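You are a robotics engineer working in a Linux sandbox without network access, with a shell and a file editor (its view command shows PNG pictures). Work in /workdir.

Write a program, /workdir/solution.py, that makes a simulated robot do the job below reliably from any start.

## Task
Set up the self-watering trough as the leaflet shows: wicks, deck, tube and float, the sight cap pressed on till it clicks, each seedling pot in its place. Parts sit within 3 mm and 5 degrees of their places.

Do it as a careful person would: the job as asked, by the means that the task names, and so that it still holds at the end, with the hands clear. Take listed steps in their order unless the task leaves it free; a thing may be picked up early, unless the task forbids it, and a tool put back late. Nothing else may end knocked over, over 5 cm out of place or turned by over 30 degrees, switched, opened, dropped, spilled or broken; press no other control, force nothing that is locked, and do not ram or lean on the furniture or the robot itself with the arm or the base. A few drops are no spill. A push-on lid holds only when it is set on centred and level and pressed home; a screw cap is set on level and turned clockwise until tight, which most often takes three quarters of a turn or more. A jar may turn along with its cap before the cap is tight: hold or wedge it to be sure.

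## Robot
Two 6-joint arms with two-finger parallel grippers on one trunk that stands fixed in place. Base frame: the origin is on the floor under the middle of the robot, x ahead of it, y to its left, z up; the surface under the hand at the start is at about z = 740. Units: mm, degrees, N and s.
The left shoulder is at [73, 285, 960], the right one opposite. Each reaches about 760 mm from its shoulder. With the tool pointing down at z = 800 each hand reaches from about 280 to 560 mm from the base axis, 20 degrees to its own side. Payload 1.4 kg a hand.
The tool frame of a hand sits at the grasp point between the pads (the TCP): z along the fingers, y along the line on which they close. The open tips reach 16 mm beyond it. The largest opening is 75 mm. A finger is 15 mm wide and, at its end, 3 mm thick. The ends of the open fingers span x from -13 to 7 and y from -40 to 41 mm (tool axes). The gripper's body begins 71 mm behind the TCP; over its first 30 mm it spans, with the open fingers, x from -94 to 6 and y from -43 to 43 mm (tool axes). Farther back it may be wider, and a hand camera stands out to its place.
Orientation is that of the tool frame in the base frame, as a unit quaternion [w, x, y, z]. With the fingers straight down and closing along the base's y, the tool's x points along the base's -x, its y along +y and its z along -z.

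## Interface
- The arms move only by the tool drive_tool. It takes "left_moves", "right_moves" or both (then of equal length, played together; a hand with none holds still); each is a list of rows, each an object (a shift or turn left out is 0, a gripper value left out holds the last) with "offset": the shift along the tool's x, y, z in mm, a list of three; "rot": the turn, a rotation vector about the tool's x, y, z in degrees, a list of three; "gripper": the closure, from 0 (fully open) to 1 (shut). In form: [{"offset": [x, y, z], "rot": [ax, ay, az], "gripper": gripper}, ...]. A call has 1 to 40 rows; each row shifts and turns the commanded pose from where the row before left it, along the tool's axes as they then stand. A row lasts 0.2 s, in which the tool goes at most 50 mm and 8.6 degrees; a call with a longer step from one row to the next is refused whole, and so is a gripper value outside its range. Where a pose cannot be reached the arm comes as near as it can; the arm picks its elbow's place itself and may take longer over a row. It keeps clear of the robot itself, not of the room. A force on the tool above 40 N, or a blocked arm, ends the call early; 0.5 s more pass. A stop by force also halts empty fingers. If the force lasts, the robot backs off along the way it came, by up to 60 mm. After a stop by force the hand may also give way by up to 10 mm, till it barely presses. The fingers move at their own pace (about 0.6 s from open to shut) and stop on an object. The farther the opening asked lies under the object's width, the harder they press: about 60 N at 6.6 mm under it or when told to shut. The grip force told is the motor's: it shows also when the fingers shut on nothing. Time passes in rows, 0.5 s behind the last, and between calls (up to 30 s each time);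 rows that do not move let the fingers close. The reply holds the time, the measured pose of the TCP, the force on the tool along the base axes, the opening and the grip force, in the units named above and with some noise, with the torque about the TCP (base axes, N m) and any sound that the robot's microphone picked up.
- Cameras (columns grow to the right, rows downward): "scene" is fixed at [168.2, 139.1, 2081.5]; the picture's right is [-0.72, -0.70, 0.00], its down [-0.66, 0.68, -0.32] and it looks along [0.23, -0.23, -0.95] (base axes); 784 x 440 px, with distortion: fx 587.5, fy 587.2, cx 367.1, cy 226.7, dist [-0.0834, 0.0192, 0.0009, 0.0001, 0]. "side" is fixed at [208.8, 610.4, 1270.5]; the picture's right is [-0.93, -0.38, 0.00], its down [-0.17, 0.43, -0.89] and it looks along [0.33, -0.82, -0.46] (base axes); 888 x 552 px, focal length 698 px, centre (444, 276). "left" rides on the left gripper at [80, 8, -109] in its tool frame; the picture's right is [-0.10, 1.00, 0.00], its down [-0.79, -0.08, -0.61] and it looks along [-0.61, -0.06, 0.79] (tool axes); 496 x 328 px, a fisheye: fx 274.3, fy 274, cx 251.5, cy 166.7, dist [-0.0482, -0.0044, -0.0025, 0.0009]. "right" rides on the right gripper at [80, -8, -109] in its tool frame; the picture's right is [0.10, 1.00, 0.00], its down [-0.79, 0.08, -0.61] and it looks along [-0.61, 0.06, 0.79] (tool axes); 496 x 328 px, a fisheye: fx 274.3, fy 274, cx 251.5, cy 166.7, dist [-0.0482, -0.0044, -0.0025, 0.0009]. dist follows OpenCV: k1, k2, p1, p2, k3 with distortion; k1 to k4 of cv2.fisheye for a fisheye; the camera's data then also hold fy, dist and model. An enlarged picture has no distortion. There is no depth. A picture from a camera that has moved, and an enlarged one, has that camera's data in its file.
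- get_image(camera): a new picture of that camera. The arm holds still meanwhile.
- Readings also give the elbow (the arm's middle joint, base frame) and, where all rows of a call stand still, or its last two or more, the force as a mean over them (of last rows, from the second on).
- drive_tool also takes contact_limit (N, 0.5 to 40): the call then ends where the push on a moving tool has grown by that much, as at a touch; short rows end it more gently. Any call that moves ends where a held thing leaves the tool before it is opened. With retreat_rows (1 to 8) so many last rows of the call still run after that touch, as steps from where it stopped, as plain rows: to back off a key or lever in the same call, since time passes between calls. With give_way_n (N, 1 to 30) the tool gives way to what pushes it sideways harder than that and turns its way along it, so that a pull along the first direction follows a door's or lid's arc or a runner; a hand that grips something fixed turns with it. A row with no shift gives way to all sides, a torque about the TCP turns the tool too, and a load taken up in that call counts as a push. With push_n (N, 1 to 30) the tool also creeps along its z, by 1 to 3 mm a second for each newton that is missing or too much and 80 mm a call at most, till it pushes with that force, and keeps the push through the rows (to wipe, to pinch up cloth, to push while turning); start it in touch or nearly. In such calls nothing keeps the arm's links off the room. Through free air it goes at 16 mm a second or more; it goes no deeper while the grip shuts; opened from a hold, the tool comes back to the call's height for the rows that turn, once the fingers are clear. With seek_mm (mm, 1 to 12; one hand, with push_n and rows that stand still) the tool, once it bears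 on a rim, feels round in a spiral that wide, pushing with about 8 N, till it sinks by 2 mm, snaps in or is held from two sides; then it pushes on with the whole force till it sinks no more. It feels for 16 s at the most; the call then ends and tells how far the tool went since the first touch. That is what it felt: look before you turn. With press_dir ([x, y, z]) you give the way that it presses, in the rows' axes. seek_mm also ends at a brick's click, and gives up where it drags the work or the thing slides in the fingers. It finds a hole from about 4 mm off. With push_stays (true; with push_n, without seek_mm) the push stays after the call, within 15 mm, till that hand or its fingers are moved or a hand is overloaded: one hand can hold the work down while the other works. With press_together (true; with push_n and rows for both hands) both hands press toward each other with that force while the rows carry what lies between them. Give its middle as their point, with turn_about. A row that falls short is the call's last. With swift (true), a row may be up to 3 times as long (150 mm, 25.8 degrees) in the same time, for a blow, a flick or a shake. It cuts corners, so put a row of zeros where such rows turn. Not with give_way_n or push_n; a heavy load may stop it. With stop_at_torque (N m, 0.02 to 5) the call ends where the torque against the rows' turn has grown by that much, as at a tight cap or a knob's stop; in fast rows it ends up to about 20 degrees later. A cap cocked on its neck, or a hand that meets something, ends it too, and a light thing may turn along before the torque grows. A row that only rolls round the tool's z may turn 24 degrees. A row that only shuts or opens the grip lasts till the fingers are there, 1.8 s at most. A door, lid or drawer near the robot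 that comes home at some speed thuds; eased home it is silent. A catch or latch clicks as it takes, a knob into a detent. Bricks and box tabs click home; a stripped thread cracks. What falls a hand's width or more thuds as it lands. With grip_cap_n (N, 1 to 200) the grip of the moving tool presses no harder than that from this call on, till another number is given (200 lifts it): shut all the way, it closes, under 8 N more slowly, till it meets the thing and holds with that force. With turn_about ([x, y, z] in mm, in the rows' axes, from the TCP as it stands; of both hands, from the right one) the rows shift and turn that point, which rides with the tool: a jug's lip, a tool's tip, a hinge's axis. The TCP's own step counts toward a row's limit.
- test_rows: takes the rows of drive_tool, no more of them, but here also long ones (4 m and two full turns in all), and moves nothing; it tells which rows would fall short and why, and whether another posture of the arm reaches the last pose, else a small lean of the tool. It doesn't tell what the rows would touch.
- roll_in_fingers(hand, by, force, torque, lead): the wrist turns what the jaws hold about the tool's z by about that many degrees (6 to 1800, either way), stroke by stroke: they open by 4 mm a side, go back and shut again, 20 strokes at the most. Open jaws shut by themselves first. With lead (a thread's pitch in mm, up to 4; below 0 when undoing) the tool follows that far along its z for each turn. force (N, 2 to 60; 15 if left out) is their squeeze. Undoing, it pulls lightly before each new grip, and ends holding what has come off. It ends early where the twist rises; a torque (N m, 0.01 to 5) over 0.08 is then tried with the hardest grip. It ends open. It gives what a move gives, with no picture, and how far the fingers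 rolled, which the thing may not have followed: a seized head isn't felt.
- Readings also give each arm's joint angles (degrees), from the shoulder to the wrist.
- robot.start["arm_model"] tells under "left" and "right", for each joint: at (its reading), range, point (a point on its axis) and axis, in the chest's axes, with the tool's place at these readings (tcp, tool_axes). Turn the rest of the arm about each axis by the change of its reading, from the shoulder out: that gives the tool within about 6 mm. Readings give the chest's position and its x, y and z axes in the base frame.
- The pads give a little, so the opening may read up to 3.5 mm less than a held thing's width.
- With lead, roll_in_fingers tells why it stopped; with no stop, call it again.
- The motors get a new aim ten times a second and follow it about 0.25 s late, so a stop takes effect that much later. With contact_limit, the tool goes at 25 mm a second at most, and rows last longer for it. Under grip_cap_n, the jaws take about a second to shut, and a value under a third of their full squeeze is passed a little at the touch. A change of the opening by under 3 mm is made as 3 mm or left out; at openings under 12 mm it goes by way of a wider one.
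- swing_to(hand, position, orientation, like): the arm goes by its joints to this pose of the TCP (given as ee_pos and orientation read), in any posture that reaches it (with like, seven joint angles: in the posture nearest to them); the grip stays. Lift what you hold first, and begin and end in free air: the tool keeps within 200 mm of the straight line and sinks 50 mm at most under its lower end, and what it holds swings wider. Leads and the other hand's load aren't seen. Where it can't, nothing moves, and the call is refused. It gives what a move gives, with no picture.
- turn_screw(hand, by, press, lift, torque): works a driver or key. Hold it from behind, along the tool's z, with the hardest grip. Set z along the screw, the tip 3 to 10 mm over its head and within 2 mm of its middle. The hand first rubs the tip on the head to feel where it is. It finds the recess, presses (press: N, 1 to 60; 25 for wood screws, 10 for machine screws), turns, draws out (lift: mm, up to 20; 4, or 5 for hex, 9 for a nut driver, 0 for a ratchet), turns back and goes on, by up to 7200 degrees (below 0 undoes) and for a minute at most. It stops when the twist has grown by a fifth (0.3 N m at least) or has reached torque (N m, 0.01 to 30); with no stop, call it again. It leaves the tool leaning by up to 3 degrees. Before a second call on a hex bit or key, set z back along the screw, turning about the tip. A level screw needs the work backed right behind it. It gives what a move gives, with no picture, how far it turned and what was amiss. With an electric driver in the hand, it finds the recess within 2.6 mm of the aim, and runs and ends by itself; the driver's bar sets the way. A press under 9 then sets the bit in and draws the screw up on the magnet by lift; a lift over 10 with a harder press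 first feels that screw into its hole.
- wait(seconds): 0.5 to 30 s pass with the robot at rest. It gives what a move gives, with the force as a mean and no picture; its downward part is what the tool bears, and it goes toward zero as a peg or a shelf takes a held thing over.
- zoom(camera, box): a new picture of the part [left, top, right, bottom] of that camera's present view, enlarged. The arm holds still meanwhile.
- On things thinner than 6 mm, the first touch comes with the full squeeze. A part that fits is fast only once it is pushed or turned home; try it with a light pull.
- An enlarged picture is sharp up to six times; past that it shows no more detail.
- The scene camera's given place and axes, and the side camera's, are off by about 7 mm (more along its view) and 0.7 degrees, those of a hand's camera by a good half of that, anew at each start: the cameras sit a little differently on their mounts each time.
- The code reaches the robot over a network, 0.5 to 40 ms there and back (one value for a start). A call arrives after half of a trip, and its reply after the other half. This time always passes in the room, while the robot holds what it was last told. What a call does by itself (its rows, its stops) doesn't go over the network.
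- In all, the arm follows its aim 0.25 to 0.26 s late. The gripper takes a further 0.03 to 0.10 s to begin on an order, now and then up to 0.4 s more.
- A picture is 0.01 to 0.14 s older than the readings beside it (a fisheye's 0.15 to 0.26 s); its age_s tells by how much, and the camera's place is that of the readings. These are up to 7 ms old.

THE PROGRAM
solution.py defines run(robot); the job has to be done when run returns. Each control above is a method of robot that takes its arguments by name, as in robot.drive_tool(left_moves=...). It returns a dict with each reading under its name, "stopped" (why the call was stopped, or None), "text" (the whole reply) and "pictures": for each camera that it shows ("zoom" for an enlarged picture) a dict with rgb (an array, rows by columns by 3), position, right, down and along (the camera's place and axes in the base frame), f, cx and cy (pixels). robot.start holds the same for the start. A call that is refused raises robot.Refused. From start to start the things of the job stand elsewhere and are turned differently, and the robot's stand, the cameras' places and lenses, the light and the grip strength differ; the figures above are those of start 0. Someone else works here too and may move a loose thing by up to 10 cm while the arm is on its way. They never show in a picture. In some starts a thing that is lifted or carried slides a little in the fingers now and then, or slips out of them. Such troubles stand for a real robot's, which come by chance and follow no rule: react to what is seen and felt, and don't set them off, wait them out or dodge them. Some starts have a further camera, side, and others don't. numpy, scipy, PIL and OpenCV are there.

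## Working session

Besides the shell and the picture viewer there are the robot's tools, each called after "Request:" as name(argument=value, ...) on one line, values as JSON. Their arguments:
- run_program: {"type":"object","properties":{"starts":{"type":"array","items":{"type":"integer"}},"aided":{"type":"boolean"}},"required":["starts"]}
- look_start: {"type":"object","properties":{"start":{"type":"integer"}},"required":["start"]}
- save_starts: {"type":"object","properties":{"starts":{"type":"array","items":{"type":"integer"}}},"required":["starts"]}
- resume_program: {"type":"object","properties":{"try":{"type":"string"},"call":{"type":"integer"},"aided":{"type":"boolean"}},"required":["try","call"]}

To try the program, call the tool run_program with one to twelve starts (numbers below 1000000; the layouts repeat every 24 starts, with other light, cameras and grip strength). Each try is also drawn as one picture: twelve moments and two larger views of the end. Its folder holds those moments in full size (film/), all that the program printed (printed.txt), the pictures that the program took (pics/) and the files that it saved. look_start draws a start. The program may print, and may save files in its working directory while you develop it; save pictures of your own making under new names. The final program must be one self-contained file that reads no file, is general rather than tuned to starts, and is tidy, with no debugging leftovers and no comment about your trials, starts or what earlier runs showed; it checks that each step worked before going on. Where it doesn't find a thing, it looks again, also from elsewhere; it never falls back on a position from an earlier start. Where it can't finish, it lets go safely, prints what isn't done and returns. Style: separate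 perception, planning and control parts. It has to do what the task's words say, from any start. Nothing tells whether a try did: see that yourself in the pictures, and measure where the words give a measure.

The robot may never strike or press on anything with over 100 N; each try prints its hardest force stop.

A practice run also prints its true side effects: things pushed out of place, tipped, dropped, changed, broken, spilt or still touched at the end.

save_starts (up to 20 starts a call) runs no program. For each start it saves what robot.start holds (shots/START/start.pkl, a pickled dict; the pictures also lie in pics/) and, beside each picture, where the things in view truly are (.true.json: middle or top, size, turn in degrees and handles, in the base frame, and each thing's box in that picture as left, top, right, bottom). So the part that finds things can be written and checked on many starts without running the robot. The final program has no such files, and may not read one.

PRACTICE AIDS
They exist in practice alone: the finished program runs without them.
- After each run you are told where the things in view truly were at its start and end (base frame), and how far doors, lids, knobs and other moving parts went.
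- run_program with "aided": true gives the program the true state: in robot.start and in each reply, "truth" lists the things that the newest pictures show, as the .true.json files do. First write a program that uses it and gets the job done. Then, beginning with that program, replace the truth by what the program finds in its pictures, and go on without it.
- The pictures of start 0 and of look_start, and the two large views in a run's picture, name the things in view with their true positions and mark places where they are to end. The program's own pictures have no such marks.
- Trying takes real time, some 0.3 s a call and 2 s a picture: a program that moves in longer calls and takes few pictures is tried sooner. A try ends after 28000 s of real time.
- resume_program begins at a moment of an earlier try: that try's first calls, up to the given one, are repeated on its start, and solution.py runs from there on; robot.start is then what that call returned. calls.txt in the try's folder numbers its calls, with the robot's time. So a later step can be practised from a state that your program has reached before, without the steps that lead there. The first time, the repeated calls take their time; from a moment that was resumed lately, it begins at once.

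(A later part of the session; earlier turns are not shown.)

Request:
run_program(starts=[850535,324484,288129,312059,605150,472359])

```text
start 850535: the program ran to its end; ended at 482 s after 340 calls; force stops 0; side effects: none; picture: runs/046_start850535/film.png
truly, at the start (base frame, mm): watering trough middle [578.0, -163.0, 771.0], turned 94.0 degrees; clay wick middle [652.0, -141.0, 758.0], turned 115.0 degrees; clay wick middle [353.0, -231.0, 758.0], turned 121.0 degrees; clay wick middle [434.0, -379.0, 758.0], turned 127.0 degrees; pot deck middle [537.0, 92.0, 754.0], turned -14.0 degrees; level tube middle [475.0, -65.0, 775.0], turned -91.0 degrees; level float middle [442.0, -272.0, 789.0], turned -83.0 degrees; pink seedling pot middle [647.0, -377.0, 787.0], turned -180.0 degrees; yellow seedling pot middle [508.0, -532.0, 787.0], turned 25.0 degrees; blue seedling pot middle [559.0, -412.0, 787.0], turned -116.0 degrees; sight cap middle [356.0, -139.0, 755.0], turned -34.0 degrees; parts block middle [436.0, -229.0, 748.0], turned -83.0 degrees; filter screen middle [488.0, -615.0, 757.0], turned -90.0 degrees; valve wheel middle [398.0, -665.0, 753.0], turned -90.0 degrees; address label middle [513.0, 340.0, 815.0], turned -90.0 degrees; filter bowl middle [583.0, -630.0, 767.0], turned -90.0 degrees
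truly, at the end (base frame, mm): watering trough middle [578.0, -163.0, 771.0], turned 94.0 degrees; clay wick middle [584.0, -260.0, 766.0], turned 45.0 degrees; clay wick middle [575.0, -123.0, 766.0], turned 133.0 degrees; clay wick middle [580.0, -202.0, 766.0], turned 147.0 degrees; pot deck middle [577.0, -163.0, 804.0], turned 94.0 degrees; level tube middle [572.0, -65.0, 783.0], turned -102.0 degrees; level float middle [572.0, -65.0, 792.0], turned -60.0 degrees; pink seedling pot middle [583.0, -261.0, 812.0], turned -110.0 degrees; yellow seedling pot middle [581.0, -203.0, 812.0], turned 115.0 degrees; blue seedling pot middle [574.0, -124.0, 812.0], turned -46.0 degrees; sight cap middle [572.0, -65.0, 835.0], turned -159.0 degrees; plant carton back bottom flap middle [382.0, 570.0, 751.0], turned to 0.0 degrees (shut 90.0, open 0.0); plant carton right bottom flap middle [386.0, 535.0, 744.0], turned to -0.0 degrees (shut 90.0, open 0.0); valve wheel middle [398.0, -665.0, 753.0], turned -90.0 degrees; plant carton front bottom flap middle [382.0, 720.0, 742.0], turned to 0.0 degrees (shut 90.0, open 0.0); plant carton left bottom flap middle [386.0, 755.0, 748.0], turned to 0.0 degrees (shut 90.0, open 0.0)
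truly, parts that move: plant carton back bottom flap turns from 90 (shut) to 0 (open) degrees: 0 at the start, 0 to 0 on the way, 0 at the end; plant carton right bottom flap turns from 90 (shut) to 0 (open) degrees: -0 at the start, -0 to -0 on the way, -0 at the end; plant carton front bottom flap turns from 90 (shut) to 0 (open) degrees: 0 at the start, 0 to 0 on the way, 0 at the end; plant carton left bottom flap turns from 90 (shut) to 0 (open) degrees: 0 at the start, 0 to 0 on the way, 0 at the end
The trough is set up.

start 324484: the program ran to its end; ended at 510 s after 335 calls; force stops 0; side effects: none; picture: runs/046_start324484/film.png
truly, at the start (base frame, mm): watering trough middle [538.0, -90.0, 771.0], turned -90.0 degrees; clay wick middle [470.0, -32.0, 758.0], turned 152.0 degrees; clay wick middle [575.0, 74.0, 758.0], turned -13.0 degrees; clay wick middle [344.0, -336.0, 758.0], turned 16.0 degrees; pot deck middle [415.0, 194.0, 754.0], turned 172.0 degrees; level tube middle [624.0, -288.0, 775.0], turned -42.0 degrees; level float middle [358.0, -113.0, 789.0], turned -90.0 degrees; pink seedling pot middle [357.0, -394.0, 787.0], turned -71.0 degrees; yellow seedling pot middle [291.0, -188.0, 787.0], turned -94.0 degrees; blue seedling pot middle [412.0, -233.0, 787.0], turned 100.0 degrees; sight cap middle [439.0, -117.0, 755.0], turned 116.0 degrees; parts block middle [358.0, -70.0, 748.0], turned -90.0 degrees; filter screen middle [438.0, -515.0, 757.0], turned -90.0 degrees; address label middle [463.0, 440.0, 815.0], turned -90.0 degrees; valve wheel middle [348.0, -565.0, 753.0], turned -90.0 degrees; label feeder middle [489.0, 440.0, 777.0], turned -90.0 degrees
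truly, at the end (base frame, mm): watering trough middle [538.0, -90.0, 771.0], turned -90.0 degrees; clay wick middle [537.0, -130.0, 766.0], turned 142.0 degrees; clay wick middle [538.0, 9.0, 766.0], turned 70.0 degrees; clay wick middle [538.0, -49.0, 766.0], turned 56.0 degrees; pot deck middle [539.0, -90.0, 804.0], turned -90.0 degrees; level tube middle [538.0, -189.0, 783.0], turned -31.0 degrees; level float middle [538.0, -188.0, 792.0], turned -109.0 degrees; pink seedling pot middle [539.0, 9.0, 812.0], turned -14.0 degrees; yellow seedling pot middle [538.0, -50.0, 812.0], turned -84.0 degrees; blue seedling pot middle [538.0, -129.0, 812.0], turned 160.0 degrees; sight cap middle [538.0, -189.0, 835.0], turned 170.0 degrees; plant carton right bottom flap middle [336.0, 635.0, 744.0], turned to -0.0 degrees (shut 90.0, open 0.0); plant carton back bottom flap middle [332.0, 670.0, 751.0], turned to 0.0 degrees (shut 90.0, open 0.0); valve wheel middle [348.0, -565.0, 753.0], turned -90.0 degrees; pressure gauge middle [358.0, -650.0, 755.0], turned -65.0 degrees; address label middle [463.0, 440.0, 815.0], turned -90.0 degrees
truly, parts that move: plant carton right bottom flap turns from 90 (shut) to 0 (open) degrees: -0 at the start, -0 to -0 on the way, -0 at the end; plant carton back bottom flap turns from 90 (shut) to 0 (open) degrees: 0 at the start, 0 to 0 on the way, 0 at the end
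The trough is set up.

start 288129: the program ran to its end; ended at 503 s after 328 calls; force stops 0; side effects: none; picture: runs/046_start288129/film.png
truly, at the start (base frame, mm): watering trough middle [468.0, -188.0, 771.0], turned 78.0 degrees; clay wick middle [348.0, -364.0, 758.0], turned 121.0 degrees; clay wick middle [492.0, 11.0, 758.0], turned -14.0 degrees; clay wick middle [567.0, -169.0, 758.0], turned -166.0 degrees; pot deck middle [502.0, 156.0, 754.0], turned -28.0 degrees; level tube middle [357.0, -265.0, 775.0], turned 88.0 degrees; level float middle [358.0, -163.0, 789.0], turned -90.0 degrees; pink seedling pot middle [502.0, -495.0, 787.0], turned 125.0 degrees; yellow seedling pot middle [613.0, -284.0, 787.0], turned 21.0 degrees; blue seedling pot middle [348.0, -446.0, 787.0], turned 154.0 degrees; sight cap middle [625.0, -155.0, 755.0], turned -97.0 degrees; parts block middle [358.0, -120.0, 748.0], turned -90.0 degrees; address label middle [463.0, 390.0, 815.0], turned -90.0 degrees; filter screen middle [438.0, -565.0, 757.0], turned -90.0 degrees; valve wheel middle [348.0, -615.0, 753.0], turned -90.0 degrees; label feeder middle [489.0, 390.0, 777.0], turned -90.0 degrees
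truly, at the end (base frame, mm): watering trough middle [468.0, -188.0, 771.0], turned 78.0 degrees; clay wick middle [459.0, -227.0, 766.0], turned 141.0 degrees; clay wick middle [446.0, -284.0, 766.0], turned -44.0 degrees; clay wick middle [476.0, -149.0, 766.0], turned -156.0 degrees; pot deck middle [468.0, -187.0, 804.0], turned 77.0 degrees; level tube middle [489.0, -92.0, 783.0], turned 106.0 degrees; level float middle [489.0, -92.0, 792.0], turned -90.0 degrees; pink seedling pot middle [447.0, -284.0, 812.0], turned 65.0 degrees; yellow seedling pot middle [459.0, -226.0, 812.0], turned 61.0 degrees; blue seedling pot middle [475.0, -148.0, 812.0], turned -127.0 degrees; sight cap middle [489.0, -92.0, 835.0], turned 122.0 degrees; plant carton back bottom flap middle [332.0, 620.0, 751.0], turned to 0.0 degrees (shut 90.0, open 0.0); plant carton right bottom flap middle [336.0, 585.0, 744.0], turned to -0.0 degrees (shut 90.0, open 0.0); valve wheel middle [348.0, -615.0, 753.0], turned -90.0 degrees; pressure gauge middle [358.0, -700.0, 755.0], turned -65.0 degrees; plant carton front bottom flap middle [332.0, 770.0, 742.0], turned to 0.0 degrees (shut 90.0, open 0.0)
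truly, parts that move: plant carton back bottom flap turns from 90 (shut) to 0 (open) degrees: 0 at the start, 0 to 0 on the way, 0 at the end; plant carton right bottom flap turns from 90 (shut) to 0 (open) degrees: -0 at the start, -0 to -0 on the way, -0 at the end; plant carton right wall turns from 90 (shut) to 0 (open) degrees: 2 at the start, 2 to 2 on the way, 2 at the end; plant carton front bottom flap turns from 90 (shut) to 0 (open) degrees: 0 at the start, 0 to 0 on the way, 0 at the end; plant carton back wall turns from 90 (shut) to 0 (open) degrees: 178 at the start, 178 to 178 on the way, 178 at the end
The trough is set up.

start 312059: the program ran to its end; ended at 538 s after 349 calls; force stops 0; side effects: none; picture: runs/046_start312059/film.png
truly, at the start (base frame, mm): watering trough middle [546.0, -180.0, 771.0], turned 88.0 degrees; clay wick middle [391.0, -94.0, 758.0], turned 85.0 degrees; clay wick middle [465.0, 238.0, 758.0], turned 3.0 degrees; clay wick middle [426.0, -262.0, 758.0], turned -135.0 degrees; pot deck middle [501.0, 134.0, 754.0], turned 3.0 degrees; level tube middle [466.0, -296.0, 775.0], turned -97.0 degrees; level float middle [327.0, -215.0, 789.0], turned -89.0 degrees; pink seedling pot middle [417.0, -203.0, 787.0], turned -122.0 degrees; yellow seedling pot middle [464.0, -372.0, 787.0], turned -154.0 degrees; blue seedling pot middle [319.0, -365.0, 787.0], turned -77.0 degrees; sight cap middle [393.0, -449.0, 755.0], turned 2.0 degrees; parts block middle [326.0, -172.0, 748.0], turned -89.0 degrees; filter screen middle [438.0, -565.0, 757.0], turned -90.0 degrees; valve wheel middle [348.0, -615.0, 753.0], turned -90.0 degrees; filter bowl middle [533.0, -580.0, 767.0], turned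 -90.0 degrees
truly, at the end (base frame, mm): watering trough middle [546.0, -180.0, 771.0], turned 88.0 degrees; clay wick middle [545.0, -221.0, 766.0], turned 65.0 degrees; clay wick middle [548.0, -140.0, 766.0], turned -47.0 degrees; clay wick middle [542.0, -279.0, 766.0], turned -35.0 degrees; pot deck middle [546.0, -180.0, 804.0], turned 88.0 degrees; level tube middle [550.0, -82.0, 783.0], turned -77.0 degrees; level float middle [551.0, -82.0, 792.0], turned -90.0 degrees; pink seedling pot middle [543.0, -277.0, 812.0], turned 159.0 degrees; yellow seedling pot middle [543.0, -220.0, 812.0], turned -85.0 degrees; blue seedling pot middle [547.0, -140.0, 812.0], turned 3.0 degrees; sight cap middle [550.0, -82.0, 835.0], turned 125.0 degrees; plant carton back bottom flap middle [332.0, 620.0, 751.0], turned to 0.0 degrees (shut 90.0, open 0.0); plant carton right bottom flap middle [336.0, 585.0, 744.0], turned to -0.0 degrees (shut 90.0, open 0.0); valve wheel middle [348.0, -615.0, 753.0], turned -90.0 degrees; pressure gauge middle [358.0, -700.0, 755.0], turned -65.0 degrees; plant carton front bottom flap middle [332.0, 770.0, 742.0], turned to 0.0 degrees (shut 90.0, open 0.0)
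truly, parts that move: plant carton back bottom flap turns from 90 (shut) to 0 (open) degrees: 0 at the start, 0 to 0 on the way, 0 at the end; plant carton right bottom flap turns from 90 (shut) to 0 (open) degrees: -0 at the start, -0 to -0 on the way, -0 at the end; plant carton front bottom flap turns from 90 (shut) to 0 (open) degrees: 0 at the start, 0 to 0 on the way, 0 at the end; plant carton right wall turns from 90 (shut) to 0 (open) degrees: 2 at the start, 2 to 2 on the way, 2 at the end; plant carton right top flap turns from 90 (shut) to 0 (open) degrees: -0 at the start, -0 to -0 on the way, -0 at the end
The trough is set up.

start 605150: the program ran to its end; ended at 983 s after 407 calls; force stops 0; side effects: wt dome on the floor; picture: runs/046_start605150/film.png
truly, at the start (base frame, mm): watering trough middle [568.0, -158.0, 771.0], turned -94.0 degrees; clay wick middle [296.0, -125.0, 758.0], turned -163.0 degrees; clay wick middle [389.0, -311.0, 758.0], turned -19.0 degrees; clay wick middle [419.0, -134.0, 758.0], turned 129.0 degrees; pot deck middle [550.0, 129.0, 754.0], turned -99.0 degrees; level tube middle [576.0, -337.0, 775.0], turned 46.0 degrees; level float middle [358.0, -213.0, 789.0], turned -90.0 degrees; pink seedling pot middle [458.0, -264.0, 787.0], turned 126.0 degrees; yellow seedling pot middle [571.0, -436.0, 787.0], turned 167.0 degrees; blue seedling pot middle [357.0, -397.0, 787.0], turned -47.0 degrees; sight cap middle [267.0, -421.0, 755.0], turned 8.0 degrees; parts block middle [358.0, -170.0, 748.0], turned -90.0 degrees; address label middle [463.0, 340.0, 815.0], turned -90.0 degrees; filter screen middle [438.0, -615.0, 757.0], turned -90.0 degrees; valve wheel middle [348.0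, -665.0, 753.0], turned -90.0 degrees; label feeder middle [489.0, 340.0, 777.0], turned -90.0 degrees
truly, at the end (base frame, mm): watering trough middle [568.0, -158.0, 771.0], turned -94.0 degrees; clay wick middle [574.0, -61.0, 766.0], turned 137.0 degrees; clay wick middle [565.0, -198.0, 766.0], turned -9.0 degrees; clay wick middle [570.0, -119.0, 766.0], turned 118.0 degrees; pot deck middle [568.0, -158.0, 804.0], turned -93.0 degrees; level tube middle [563.0, -256.0, 783.0], turned 46.0 degrees; level float middle [563.0, -255.0, 792.0], turned -109.0 degrees; pink seedling pot middle [458.0, -264.0, 787.0], turned 126.0 degrees; yellow seedling pot middle [571.0, -436.0, 787.0], turned 167.0 degrees; blue seedling pot middle [476.0, -497.0, 787.0], turned -57.0 degrees; sight cap middle [126.0, -476.0, 15.0], turned -72.0 degrees; plant carton back bottom flap middle [332.0, 570.0, 751.0], turned to 0.0 degrees (shut 90.0, open 0.0); plant carton right bottom flap middle [336.0, 535.0, 744.0], turned to -0.0 degrees (shut 90.0, open 0.0); plant carton front bottom flap middle [332.0, 720.0, 742.0], turned to 0.0 degrees (shut 90.0, open 0.0); valve wheel middle [348.0, -665.0, 753.0], turned -90.0 degrees; plant carton left bottom flap middle [336.0, 755.0, 748.0], turned to 0.0 degrees (shut 90.0, open 0.0)
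truly, parts that move: plant carton back bottom flap turns from 90 (shut) to 0 (open) degrees: 0 at the start, 0 to 0 on the way, 0 at the end; plant carton right bottom flap turns from 90 (shut) to 0 (open) degrees: -0 at the start, -0 to -0 on the way, -0 at the end; plant carton front bottom flap turns from 90 (shut) to 0 (open) degrees: 0 at the start, 0 to 0 on the way, 0 at the end; plant carton left bottom flap turns from 90 (shut) to 0 (open) degrees: 0 at the start, 0 to 0 on the way, 0 at the end; plant carton right wall turns from 90 (shut) to 0 (open) degrees: 2 at the start, 2 to 2 on the way, 2 at the end; plant carton right top flap turns from 90 (shut) to 0 (open) degrees: -0 at the start, -0 to -0 on the way, -0 at the end; plant carton back wall turns from 90 (shut) to 0 (open) degrees: 178 at the start, 178 to 178 on the way, 178 at the end
Trouble: the sight cap isn't where it was
Trouble: the sight cap isn't where it was
Trouble: the sight cap isn't where it was
Trouble: the sight cap isn't where it was
Trouble: the sight cap isn't where it was
Trouble: the sight cap isn't where it was
Trouble: the sight cap isn't where it was
Not done: sight cap, yellow pot, pink pot, blue pot

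start 472359: the program ran to its end; ended at 593 s after 364 calls; force stops 0; side effects: none; picture: runs/046_start472359/film.png
truly, at the start (base frame, mm): watering trough middle [574.0, -131.0, 771.0], turned -95.0 degrees; clay wick middle [489.0, -196.0, 758.0], turned -80.0 degrees; clay wick middle [350.0, -158.0, 758.0], turned -115.0 degrees; clay wick middle [492.0, -10.0, 758.0], turned -89.0 degrees; pot deck middle [482.0, 161.0, 754.0], turned 156.0 degrees; level tube middle [448.0, -330.0, 775.0], turned -167.0 degrees; level float middle [408.0, -113.0, 789.0], turned -90.0 degrees; pink seedling pot middle [362.0, -277.0, 787.0], turned 146.0 degrees; yellow seedling pot middle [480.0, -66.0, 787.0], turned 87.0 degrees; blue seedling pot middle [462.0, -449.0, 787.0], turned -115.0 degrees; sight cap middle [561.0, -322.0, 755.0], turned -67.0 degrees; parts block middle [408.0, -70.0, 748.0], turned -90.0 degrees; filter screen middle [488.0, -515.0, 757.0], turned -90.0 degrees; valve wheel middle [398.0, -565.0, 753.0], turned -90.0 degrees; filter bowl middle [583.0, -530.0, 767.0], turned -90.0 degrees
truly, at the end (base frame, mm): watering trough middle [574.0, -131.0, 771.0], turned -95.0 degrees; clay wick middle [577.0, -91.0, 766.0], turned -70.0 degrees; clay wick middle [570.0, -171.0, 766.0], turned -136.0 degrees; clay wick middle [582.0, -33.0, 766.0], turned -108.0 degrees; pot deck middle [575.0, -131.0, 804.0], turned -95.0 degrees; level tube middle [566.0, -229.0, 783.0], turned -158.0 degrees; level float middle [565.0, -229.0, 792.0], turned -112.0 degrees; pink seedling pot middle [584.0, -33.0, 812.0], turned 155.0 degrees; yellow seedling pot middle [578.0, -92.0, 812.0], turned 118.0 degrees;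 blue seedling pot middle [572.0, -171.0, 812.0], turned -36.0 degrees; sight cap middle [566.0, -229.0, 835.0], turned 55.0 degrees; valve wheel middle [398.0, -565.0, 753.0], turned -90.0 degrees; pressure gauge middle [408.0, -650.0, 755.0], turned -65.0 degrees; plant carton right bottom flap middle [386.0, 635.0, 744.0], turned to -0.0 degrees (shut 90.0, open 0.0); plant carton back bottom flap middle [382.0, 670.0, 751.0], turned to 0.0 degrees (shut 90.0, open 0.0)
truly, parts that move: plant carton back bottom flap turns from 90 (shut) to 0 (open) degrees: 0 at the start, 0 to 0 on the way, 0 at the end; plant carton right bottom flap turns from 90 (shut) to 0 (open) degrees: -0 at the start, -0 to -0 on the way, -0 at the end
Trouble: the fingers didn't close well on the sight cap
The trough is set up.
```

View /workdir/runs/046_start605150/film.png

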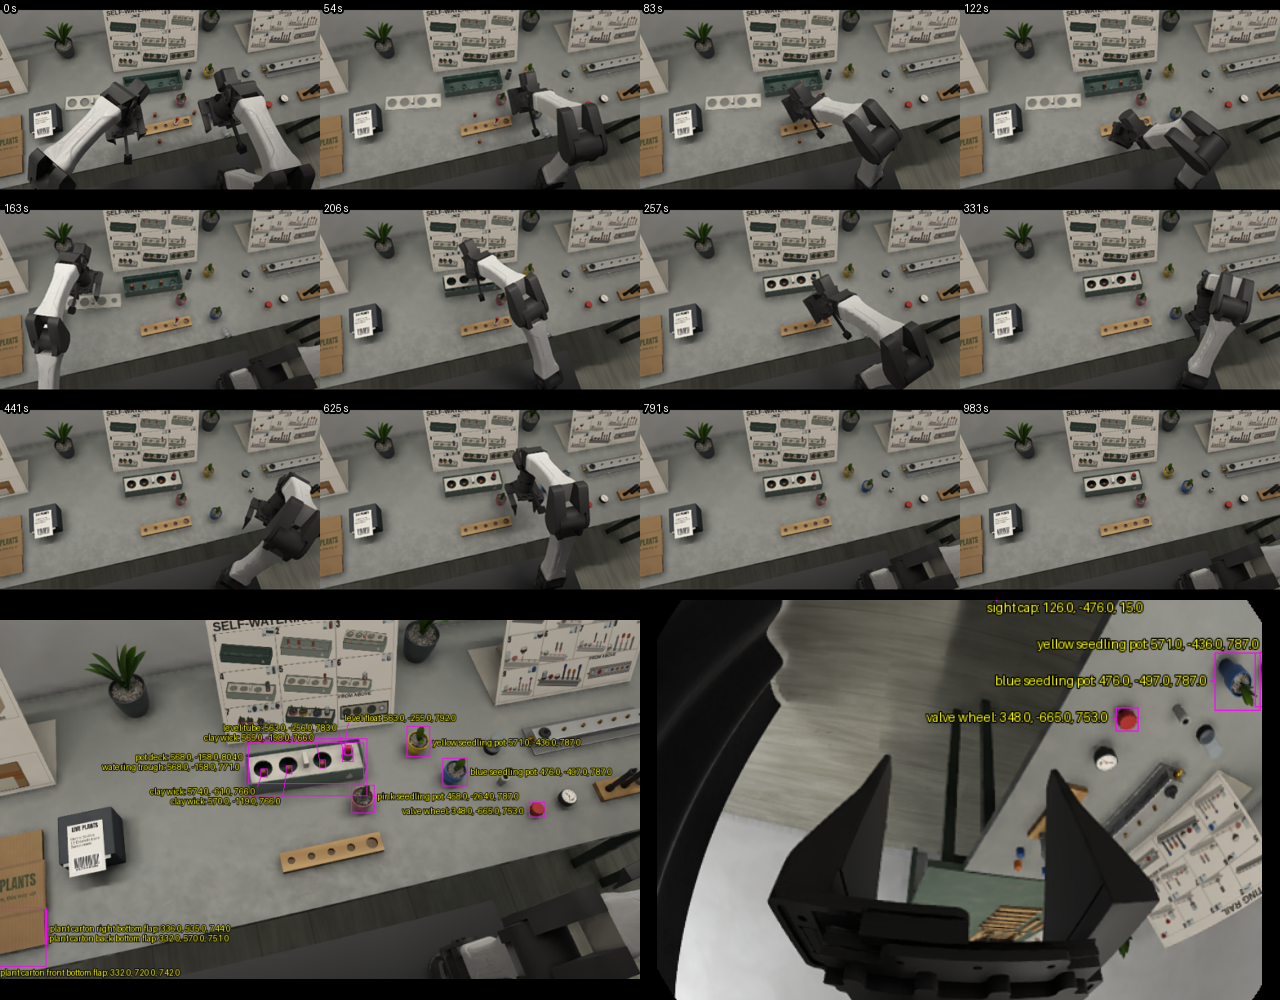

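```bash
cd /workdir; head -c 600 runs/046_start605150/calls.txt; echo; wc -l runs/046_start605150/calls.txt; ls runs/046_start605150 runs/046_start605150/pics | head -30; cat dev/vm.py | head -30
```

```text
1 0.8 s drive_tool
2 0.8 s zoom
3 1.8 s drive_tool
4 1.8 s zoom
5 6.5 s drive_tool
6 7.3 s drive_tool
7 7.3 s zoom
8 8.3 s drive_tool
9 8.3 s zoom
10 11.7 s drive_tool
11 11.7 s zoom
12 11.7 s zoom
13 11.7 s zoom
14 11.7 s zoom
15 46.6 s drive_tool
16 47.6 s drive_tool
17 47.6 s zoom
18 47.6 s zoom
19 54.2 s drive_tool
20 54.2 s zoom
21 58.8 s drive_tool
22 58.8 s zoom
23 60.0 s drive_tool
24 60.0 s zoom
25 61.9 s drive_tool
26 63.2 s drive_tool
27 67.2 s drive_tool
28 67.2 s zoom
29 67.3 s zoom
30 69.1 s drive_tool
31 70.1 s drive_tool
32 70.1 s zoom
33 71.7 s drive_tool
34 73.0 s drive_tool

407 runs/046_start605150/calls.txt
runs/046_start605150:
calls.txt
film
film.png
pics
printed.txt
solution.py

runs/046_start605150/pics:
000_left.json
000_left.png
000_right.json
000_right.png
000_scene.json
000_scene.png
000_side.json
000_side.png
002_zoom.json
002_zoom.png
004_zoom.json
004_zoom.png
008_zoom.json
008_zoom.png
010_zoom.json
010_zoom.png
013_zoom.json
013_zoom.png
014_zoom.json
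014_zoom.png
015_zoom.json
from lib import *
def stream(p):
    f=open(p,'rb'); L=[]
    while True:
        try: L.append(pickle.load(f))
        except EOFError: return L
KINDS={k.name:k for k in (TROUGH,LEAFLET,BLOCK,WICK,DECK,TUBE,FLOAT,CAP,*POTS.values())}
def rundir(r): return sorted(glob.glob(f'/workdir/runs/{r}*'))[0]
def getview(run,call):
    d=rundir(run); calls=[int(l.split()[0]) for l in open(d+'/calls.txt') if 'zoom' in l]; files=sorted(glob.glob(d+'/pics/*_zoom.png'),key=lambda f:int(os.path.basename(f).split('_')[0]))
    if os.path.exists(d+'/zooms.txt'): calls=[int(x) for x in open(d+'/zooms.txt')]
    p=files[calls.index(call)-len(calls)][:-4]; j=json.load(open(p+'.json')); j['rgb']=cv2.imread(p+'.png')[:,:,::-1].copy(); return View(j)
def scr(m): return [(hand_shape(round(m['gap']*2)/2) if n=='hand' else KINDS[n].shape,p,g) for n,p,g in m['screens']]
def meas(run): return stream(rundir(run)+'/meas.pkl')
if __name__=='__main__':
    run=sys.argv[1]; M=meas(run); ims=[]
    for c in sys.argv[2:]:
        raw=c.endswith('r'); c=int(c.rstrip('r')); v=getview(run,c); im=draw(v,[],gain=1.4)
        for m in M:
            if m['call']==c and not raw:
                for T,col in((m['T'],(255,120,0)),(m['fit'],(0,255,0))):
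                    if T is not None:
                        for p in Samples(v,KINDS[m['kind']].shape,T,scr(m)).pixels: cv2.circle(im,tuple(np.round(p*16).astype(int)),18,col,-1,cv2.LINE_AA,4)
        cv2.putText(im,str(c),(5,18),0,0.6,(0,255,255),2); ims.append(im)
    grid(ims,min(3,len(ims)))
```

```bash
cd /workdir && awk '$2>255 && $2<420' runs/046_start605150/calls.txt | awk '{printf "%s:%s:%s ", $1,$2,substr($4,1,1)}'; echo; cat > dev/sheet.py <<'E'
from vm import *
run,a,b=sys.argv[1],float(sys.argv[2]),float(sys.argv[3]); d=rundir(run)
calls=[(int(l.split()[0]),float(l.split()[1])) for l in open(d+'/calls.txt') if 'zoom' in l]
files=sorted(glob.glob(d+'/pics/*_zoom.png'),key=lambda f:int(os.path.basename(f).split('_')[0]))
ims=[]
for (c,t),f in zip(calls[::-1],files[::-1]):
    if a<=t<=b:
        j=json.load(open(f[:-4]+'.json')); im=cv2.imread(f); s=min(320/im.shape[1],240/im.shape[0]); im=cv2.resize(im,None,fx=s,fy=s,interpolation=cv2.INTER_AREA)
        o=np.zeros((240,320,3),np.uint8); o[:im.shape[0],:im.shape[1]]=np.clip(im*1.3,0,255); cv2.putText(o,f"{c} {t:.0f}s",(4,16),0,0.5,(0,255,255),1); ims.insert(0,o)
        print(c,t,np.round(j['position']),np.round(j['along'],2))
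ims+=[ims[0]*0]*(-len(ims)%4)
cv2.imwrite('/workdir/v/a.png',np.vstack([np.hstack(ims[i:i+4]) for i in range(0,len(ims),4)]))
E
cd dev && python3 sheet.py 046_start605150 275 375
```

```text
175:256.5:d 176:257.4:d 177:257.4:z 178:259.5:d 179:259.5:z 180:260.6:d 181:261.5:d 182:262.4:d 183:263.6:d 184:263.6:z 185:265.4:d 186:266.8:d 187:270.7:d 188:270.7:z 189:270.9:z 190:271.9:d 191:272.9:d 192:273.8:d 193:273.8:z 194:275.5:d 195:275.5:z 196:283.7:d 197:288.4:d 198:289.5:d 199:291.0:d 200:292.0:d 201:292.0:z 202:301.6:d 203:301.6:z 204:308.8:d 205:308.8:z 206:309.9:d 207:310.8:d 208:312.1:d 209:313.0:d 210:313.0:z 211:314.1:d 212:315.2:d 213:316.5:d 214:319.3:d 215:319.3:z 216:320.8:d 217:321.7:d 218:322.6:d 219:323.3:d 220:324.8:d 221:330.7:d 222:330.7:z 223:333.7:d 224:333.7:z 225:338.0:d 226:338.0:z 227:344.6:d 228:344.6:z 229:344.6:z 230:344.6:z 231:344.7:z 232:356.2:d 233:357.1:d 234:357.1:z 235:360.8:d 236:360.8:z 237:365.1:d 238:365.1:z 239:371.5:d 240:371.5:z 241:371.5:z 242:371.5:z 243:371.6:z 244:390.5:d 245:390.5:z 246:392.7:d 247:392.7:z 248:396.5:d 249:397.5:d 250:397.5:z 251:401.2:d 252:401.2:z 253:401.2:z 254:401.3:z 255:401.3:z 256:414.2:d 257:415.1:d 258:415.1:z 259:418.8:d 260:418.8:z 
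243 371.6 [  59.  -19. 1759.] [ 0.39 -0.09 -0.92]
242 371.5 [  59.  -19. 1759.] [ 0.39 -0.09 -0.92]
241 371.5 [  59.  -19. 1759.] [ 0.39 -0.09 -0.92]
240 371.5 [  59.  -19. 1759.] [ 0.39 -0.09 -0.92]
238 365.1 [ 328. -669. 1004.] [ 0.15  0.38 -0.91]
236 360.8 [ 285. -559.  997.] [ 0.41 -0.34 -0.85]
234 357.1 [ 276. -502.  865.] [ 0.44 -0.76 -0.47]
231 344.7 [  59.  -19. 1759.] [ 0.39 -0.09 -0.92]
230 344.6 [  59.  -19. 1759.] [ 0.39 -0.09 -0.92]
229 344.6 [  59.  -19. 1759.] [ 0.39 -0.09 -0.92]
228 344.6 [  59.  -19. 1759.] [ 0.39 -0.09 -0.92]
226 338.0 [ 152. -534. 1041.] [ 0.25  0.49 -0.84]
224 333.7 [ 193. -438. 1014.] [ 0.27 -0.14 -0.95]
222 330.7 [ 237. -485.  956.] [-0.05  0.14 -0.99]
215 319.3 [ 210. -395.  921.] [ 0.03 -0.45 -0.89]
210 313.0 [ 266. -346.  890.] [ 0.05 -0.46 -0.89]
205 308.8 [ 264. -346.  916.] [ 0.06 -0.46 -0.89]
203 301.6 [ 262. -348.  931.] [ 0.08 -0.45 -0.89]
201 292.0 [ 469. -265.  946.] [ 0.82  0.15 -0.55]
195 275.5 [ 454. -270.  975.] [ 0.81  0.09 -0.58]
```

View /workdir/v/a.png

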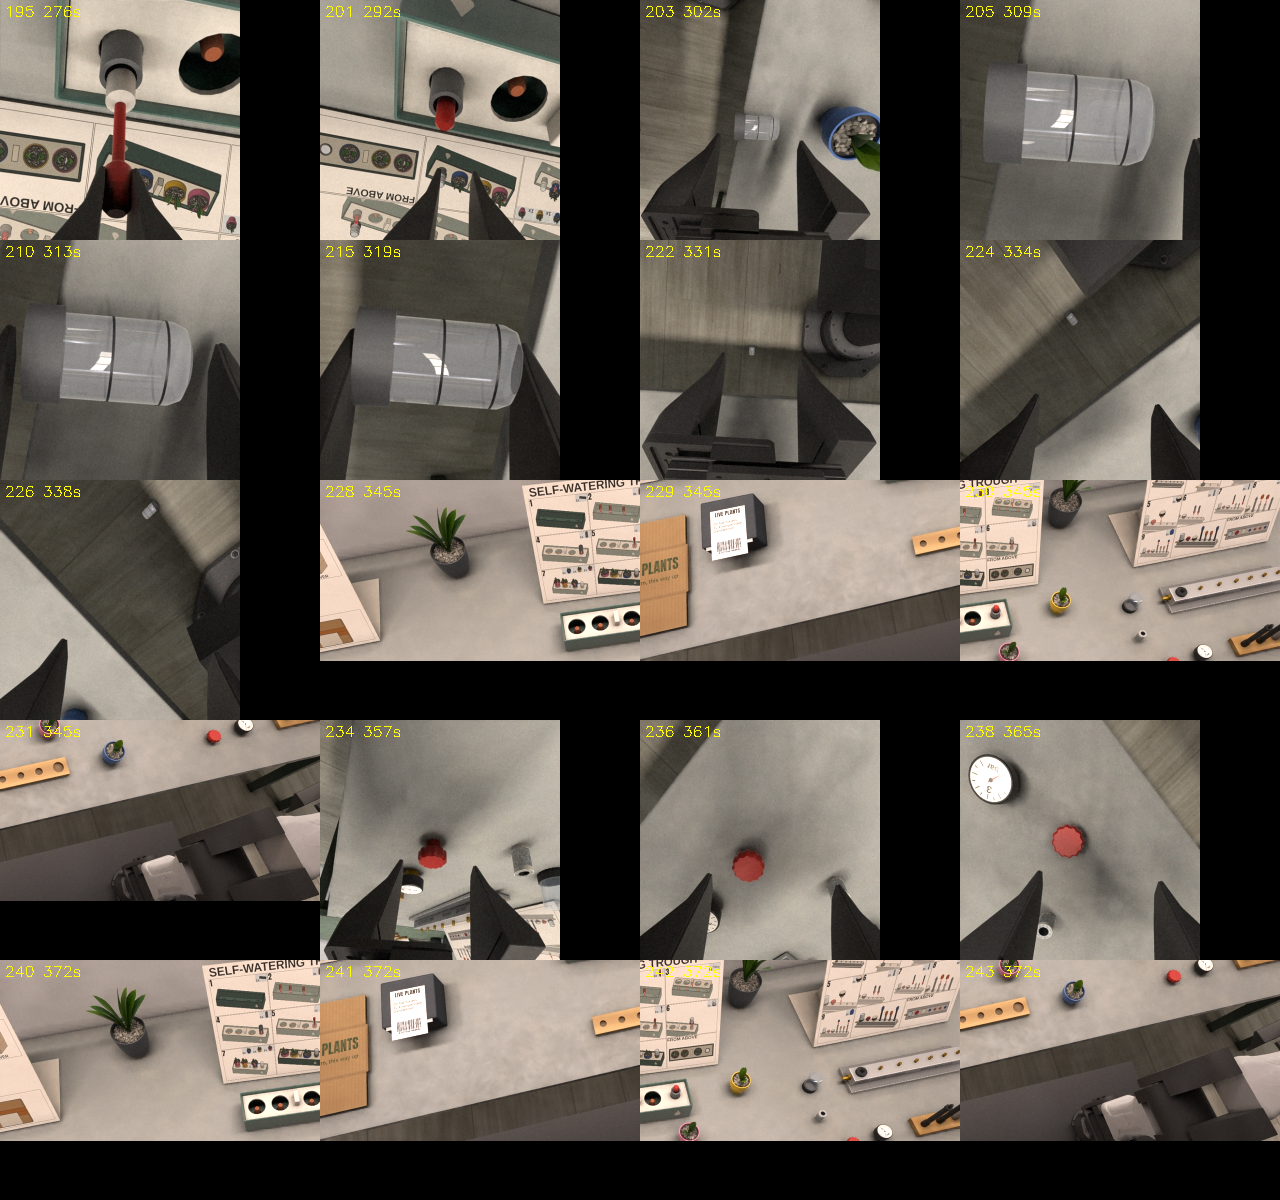

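```bash
cd /workdir && sed -n 1,300p src/e_survey.py
```

```text
# ======================================================================================
# Perception: finding things on the table
# ======================================================================================

PIXEL = 1.2                                   # mm on the table for a pixel of the plan view
CORNER, EXTENT = np.array([100.0, 820.0]), np.array([860.0, 1640.0])     # its nearest left corner, and its size


def plan_view(views):
    """Joins pictures from one place into the view of a camera there that looks straight down."""
    eye = views[0].told[:3, 3]
    f, size = (eye[2] - TABLE) / PIXEL, tuple((EXTENT / PIXEL).astype(int))
    centre = (eye[:2] - CORNER) * (1, -1) / PIXEL
    axes = np.diag([1.0, -1.0, -1.0])
    total, weight = np.zeros((*size[::-1], 3), np.float32), np.full((*size[::-1], 1), 1e-9, np.float32)
    for view in views:
        lens = np.array([[view.f, 0, view.centre[0]], [0, view.f, view.centre[1]], [0, 0, 1]])
        H = lens @ view.told[:3, :3].T @ axes @ np.array([[1, 0, -centre[0]], [0, 1, -centre[1]], [0, 0, f]])
        inside = cv2.distanceTransform(np.pad(np.ones(view.size[::-1] - 2, np.uint8), 1), cv2.DIST_L1, 3)
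        flags = cv2.INTER_LINEAR | cv2.WARP_INVERSE_MAP
        image, inside = (cv2.warpPerspective(a.astype(np.float32), H, size, flags=flags) for a in (view.rgb, inside))
        shared = (inside > 2) & (weight[..., 0] > 4)
        if shared.sum() > 500:
            image *= (total[shared] / weight[shared]).mean(0) / image[shared].mean(0)
        total += image * inside[..., None] ** 2
        weight += inside[..., None] ** 2
    rgb = np.clip(total / weight, 0, 255).astype(np.uint8)
    return View(dict(rgb=rgb, f=f, cx=centre[0] + 0.5, cy=centre[1] + 0.5,
                     position=eye, right=axes[0], down=axes[1], along=axes[2]))


def disc(radius):
    return cv2.getStructuringElement(cv2.MORPH_ELLIPSE, (2 * int(radius / PIXEL) + 1,) * 2)


def main_patch(mask):
    """The largest connected patch of a plan view's mask in front of the robot."""
    count, labels = cv2.connectedComponents(mask.astype(np.uint8), connectivity=4)
    middle = labels[len(labels) // 6:-len(labels) // 6, int(230 / PIXEL):int(600 / PIXEL)]
    return labels == 1 + np.bincount(middle.ravel(), minlength=count + 2)[1:].argmax()


def lookup(image, pixels):
    x, y = np.moveaxis(np.rint(pixels).astype(int), -1, 0)
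    return image[np.clip(y, 0, image.shape[0] - 1), np.clip(x, 0, image.shape[1] - 1)]


def resting_poses(kind, lying):
    """The ways that a part can rest on the table over the origin."""
    if not kind.round:
        turns = {LEAFLET: (224, 320), BLOCK: (0, 180)}.get(kind, (0, 360))
        return frame(about(2, np.arange(*turns, 4)), TABLE * UP)
    if not lying:
        return frame(None, TABLE * UP)[None]
    turns = about(2, np.arange(0, 180 if kind.reversible else 360, 6)) @ about(1, 90)
    return frame(turns, (TABLE + kind.radius) * UP - turns[..., 2] * kind.height / 2)


def fallen_poses(kind):
    """The same for a part that may also lean on something."""
    if not kind.round:
        return resting_poses(kind, False)
    leans = ((0, 360), (14, 45), (75, 8), (90, 6), (105, 8))[:5 - kind.reversible]
    turns = np.array([about(2, turn) @ about(1, lean) for lean, step in leans for turn in range(0, 360, step)])
    lowest = (turns[:, 2] @ kind.corners().T).min(1)
    return frame(turns, np.outer(TABLE - lowest, UP) - turns[..., 2] * (1, 1, 0) * kind.height / 2)


def sweep(view, eye, shape, poses, spots, plausible, blur):
    """Scores a shape's edges for every pose moved to every spot; gives the best (score, pose) of each neighbourhood.

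    `plausible` gives, for a pose, the spots that are worth scoring and a head start for each.
    `eye` is the camera's pose.
    """
    found, back = [], inv(eye)
    for pose in poses:
        worth, bonus = plausible(pose, spots)
        cells = (worth[:, :2] // 160) @ (100, 1)
        for cell in np.unique(cells):
            here = worth[cells == cell]
            middle = here.mean(0)
            T = back @ shifted(pose, middle)
            samples = Samples(view, shape, T, ())
            if len(samples) < 8:
                continue
            some = np.linspace(0, len(samples) - 1, min(len(samples), 70)).astype(int)
            pixels = view.project(apply(T, samples.points[some]) + ((here - middle) @ eye[:3, :3])[:, None])
            scores = saturate(view.response(pixels, samples.normals[some], samples.cues[some], blur)).mean(1)
            scores += bonus[cells == cell]
            for _ in range(4):
                best = scores.argmax()
                found.append((scores[best], shifted(pose, here[best])))
                scores[np.linalg.norm(here - here[best], axis=1) < 15] = -1
    return sorted(found, key=lambda item: -item[0])


def distinct(rough, kind, tries, count):
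    """The best `count` poses of a sweep that differ from each other, with up to `tries` of them at one place."""
    poses, tried = [], np.zeros((0, 2, 3))
    for _, pose in rough:
        marks = apply(pose, [UP * kind.height / 2, kind.corners()[0]])
        apart = np.linalg.norm(tried - marks, axis=2)
        if (apart[:, 0] < 25).sum() < tries and (apart[:, 1] > 10).all():
            poses, tried = poses + [pose], np.vstack([tried, marks[None]])
            if len(poses) == count:
                break
    return poses


def spots_round(point, within, step):
    """A grid at height 0 round a point, as far as the table may extend."""
    spots = np.stack(np.meshgrid(np.arange(170, 860, step), np.arange(-760, 760, step), 0.0), -1).reshape(-1, 3)
    return spots[np.linalg.norm(spots[:, :2] - point[:2], axis=1) < within]


def opened(mask, radius):
    return cv2.morphologyEx(mask.astype(np.uint8), cv2.MORPH_OPEN, disc(radius)) > 0


class Survey:
    """Finds parts in a plan view, one after the other; what is left over is clutter."""

    def __init__(self, view, eye):
        self.view, self.eye = view, eye
        gx, gy = view.slopes(1.2)
        self.plain = opened((np.sqrt((gx ** 2 + gy ** 2).mean(2)) < 0.085) & (view.rgb.max(2) > 0), 5)
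        self.bare = main_patch(self.plain)
        table_edge = np.percentile(self.bare.argmax(1)[self.bare.any(1)], 25)
        self.bare[:, :int(table_edge)] = True
        self.unexplained = ~self.bare & (view.rgb.max(2) > 0)
        self.shaded = np.zeros(self.bare.shape, bool)
        self.known = []

    def pixels(self, points):
        return self.view.project(apply(inv(self.eye), points))

    def silhouette(self, kind, pose, margin):
        mask = np.zeros(self.bare.shape, np.uint8)
        cv2.fillConvexPoly(mask, cv2.convexHull(np.rint(self.pixels(apply(pose, kind.corners()))).astype(np.int32)), 1)
        return cv2.dilate(mask, disc(margin)) > 0

    def explain(self, kind, pose):
        """Puts what the picture shows at this place down to a known part."""
        self.known.append((kind.shape, inv(self.eye) @ pose, 0.5))
        self.unexplained &= ~self.silhouette(kind, pose, 4)
        self.shaded |= self.silhouette(kind, pose, 22)

    def overlook(self, points, radius):
        """Leaves out what lies behind a thick line through the points, such as an arm."""
        mask = np.zeros(self.bare.shape, np.uint8)
        width = 2 * radius * self.view.f / apply(inv(self.eye), points)[:, 2].min()
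        cv2.polylines(mask, [np.rint(self.pixels(points)).astype(np.int32)], False, 1, int(width))
        self.unexplained &= mask == 0

    def _plausible(self, kind, mask, pose, spots):
        """A part lies where the mask is, with some bare table and little that is unexplained round it."""
        def share(points, of=mask):
            return lookup(of, self.pixels(points + spots[:, None])).mean(1)
        if kind.round:
            inside = apply(pose, np.outer((0.1, 0.3, 0.6, 0.9), UP * kind.steps[0][1]))
            outside, most = ring_points(kind.radius + 35, 0, n=12) + inside.mean(0), 0.55
            least, bare = (0.2, 0.3) if kind is CAP else (0.4, 0.1)
            spots = spots[share(outside, self.bare) > bare]
        else:
            x, y, a, b, _ = kind.slabs[0]
            rim = np.array([(i, j, 0) for i in (-1, -0.5, 0, 0.5, 1) for j in (-1, 1)] + [(-1, 0, 0), (1, 0, 0)])
            inside, outside = (apply(pose, rim * (a, b, 0) + np.sign(rim) * margin + (x, y, 0)) for margin in (-3, 25))
            least, most = 0.65, 0.75
            spots = spots[share(inside[4:6]) > 0]
        spots = spots[share(inside) > least]
        spots = spots[share(outside) < most]
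        return spots, (0.1 if kind.round else 0.4) * (share(inside) - share(outside))

    def fit(self, kind, pose, covariance):
        return fit_shape(self.view, kind.far_shape, inv(self.eye) @ pose, covariance, self.known)

    def candidates(self, kind, poses, near, within):
        """Fits of the part's shape within some distance of a point."""
        mask = opened(self.unexplained, 2) if kind.round else self.unexplained
        step, tries = (1.5, 6) if kind is CAP else (2.0, 2) if kind.round else (5.0, 3)
        spots = spots_round(near, within, step)
        small = opened(mask & ~opened(mask, kind.radius + 25), 2) if kind.round else mask
        spots = spots[lookup(cv2.dilate(small.astype(np.uint8), disc(9)), self.pixels(spots + TABLE * UP)) > 0]
        rough = sweep(self.view, self.eye, kind.far_shape, poses, spots,
                      lambda *a: self._plausible(kind, mask, *a), 1.5 if kind.round else 3)
        fits = [self.fit(kind, pose, level_variances(pose, (step, step, 8), (0.6, 0.6, 4)))
                for pose in distinct(rough, kind, tries, tries * (8 if kind.round else 3))]
        fits = sorted((f for f in fits if f and f.seen > 0.4), key=lambda f: -f.score)
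        for pose in [kind.turned_round(self.eye @ f.pose) for f in fits[:2] if kind.two_ended]:
            fits.append(self.fit(kind, pose, level_variances(pose, (6, 6, 4) if kind.round else 2, (0.6, 0.6, 3))))
        return [f for f in fits if f]


class Clutter:
    """The things that the survey left unexplained, as heaps that are the higher the wider they are."""

    CELL = 6.0

    def __init__(self, survey):
        self.origin = np.array([CORNER[0], CORNER[1] - EXTENT[1], TABLE])
        cells = np.moveaxis(np.indices((*(EXTENT / self.CELL).astype(int), 1)), 0, -1)[:, :, 0]
        pixels = survey.pixels(self.origin + self.CELL * cells)
        free = main_patch(survey.plain | survey.shaded)
        self.table = lookup(free, pixels)
        front = np.median(ndimage.binary_erosion(self.table, iterations=2).argmax(0)) + 2
        heaps = lookup(opened(~free & survey.unexplained, 6), pixels)
        heaps[:int(front)] = self.table[:int(front)] = False
        self.front = self.origin[0] + self.CELL * front
        heaps[-1] = True
        height = np.where(heaps, np.minimum(80 + 1.5 * self.CELL * ndimage.distance_transform_edt(heaps), 300), -1)
        air = self.CELL * np.arange(60) > height[..., None]
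        self.field = self.CELL * ndimage.distance_transform_edt(air).astype(np.float32)

    def _cells(self, points):
        return np.clip(np.rint((points - self.origin) / self.CELL).astype(int), 0, np.array(self.field.shape) - 1)

    def distance(self, points):
        return self.field[tuple(self._cells(points).T)]

    def on_table(self, points):
        return self.table[tuple(np.moveaxis(self._cells(points), -1, 0)[:2])]


class Thing(Node):
    """One part. Its state is "lost", "loose", "held" or "seated"."""

    def __init__(self, belief, kind):
        super().__init__(belief, None, np.eye(4), variances(1, 1))
        self.kind, self.state, self.place = kind, "lost", None
        self.last_seen = None      # where a hand last saw or held it before it got lost
        self.refuted = []          # (place, weight) where it seemed to be, but wasn't
        self.sighted = False       # a hand has seen it where it is
        self.rechecked = False     # a hand has missed it once
        self.concealed = False     # the scene camera doesn't show it

    @property
    def middle(self):
        return apply(self.pose, self.kind.shape.centre)

    @property
    def corners(self):
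        return apply(self.pose, self.kind.corners())

    @property
    def top(self):
        return max(prism[-1] for prism in self.kind.prisms(self.pose))

    @property
    def lying(self):
        return self.pose[2, 2] < 0.7

    def rest(self, pose, shift, turn):
        """Sets the part down on the table, to within `shift` mm and `turn` degrees."""
        lean = 2.0 if self.kind is FLOAT or pose[2, 2] < 0.7 else 0.25
        self.put(None, pose, level_variances(pose, (shift, shift, 0.4 + lean / 2), (lean, lean, turn)))
        self.state, self.concealed = "loose", False

    def lose(self):
        """Keeps the last known pose only as a place to begin the search."""
        if self.sighted:
            self.last_seen = self.middle
        self.put(None, self.pose, variances(1, 1))
        self.state = "lost"

    def refute(self, weight):
        """Gives up the estimate, and notes with some weight that this place may have been a false find."""
        self.refuted.append((self.middle, weight))
        self.sighted &= not weight
        self.lose()

    def refutations(self, pose):
        """How much speaks against finding the part at about this pose."""
        middle = apply(pose, self.kind.shape.centre)
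        return sum(weight for place, weight in self.refuted if np.linalg.norm(middle - place) < 25)

    def grip(self, tool, grasp):
        """Hands the part over to a tool whose pads have centred and squared it."""
        T = inv(tool.pose) @ self.pose
        if self.kind.reversible and (grasp.pose @ T)[2, 2] < 0:
            T = T @ frame(about(0, 180), self.kind.height * UP)
        pads = frame(None, Grasp.PAD)
        width, centre = grasp.pose[:3, 1], apply(grasp.pose, Grasp.PAD)
        across = T[:3, :3] @ width
        if self.kind.round and abs(width[2]) < 0.5:
            square = turn_onto(T[:3, 2], T[:3, 2] * (1, 0, 1))
        else:
            square = turn_onto(across, (0, np.sign(across[1]), 0))
        T = pads @ frame(square) @ inv(pads) @ T
        self.state = "held"
        self.put(tool, shifted(T, -apply(T, centre) * (0, 1, 0)), variances(0.25, 0.4))
        self.doubt(self.shake() / 4)

    def seat(self, seat):
        self.put(seat.guide, seat.local, variances((0.8, 0.8, 0.6), 1.0 if self.kind.round else 0.3))
        self.state, self.place = "seated", seat

    def shake(self):
        """How the part may have moved unnoticed, as the covariance of its twist."""
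        if self.state == "held":
            A = adjoint(inv(self.local) @ frame(None, Grasp.PAD))
```

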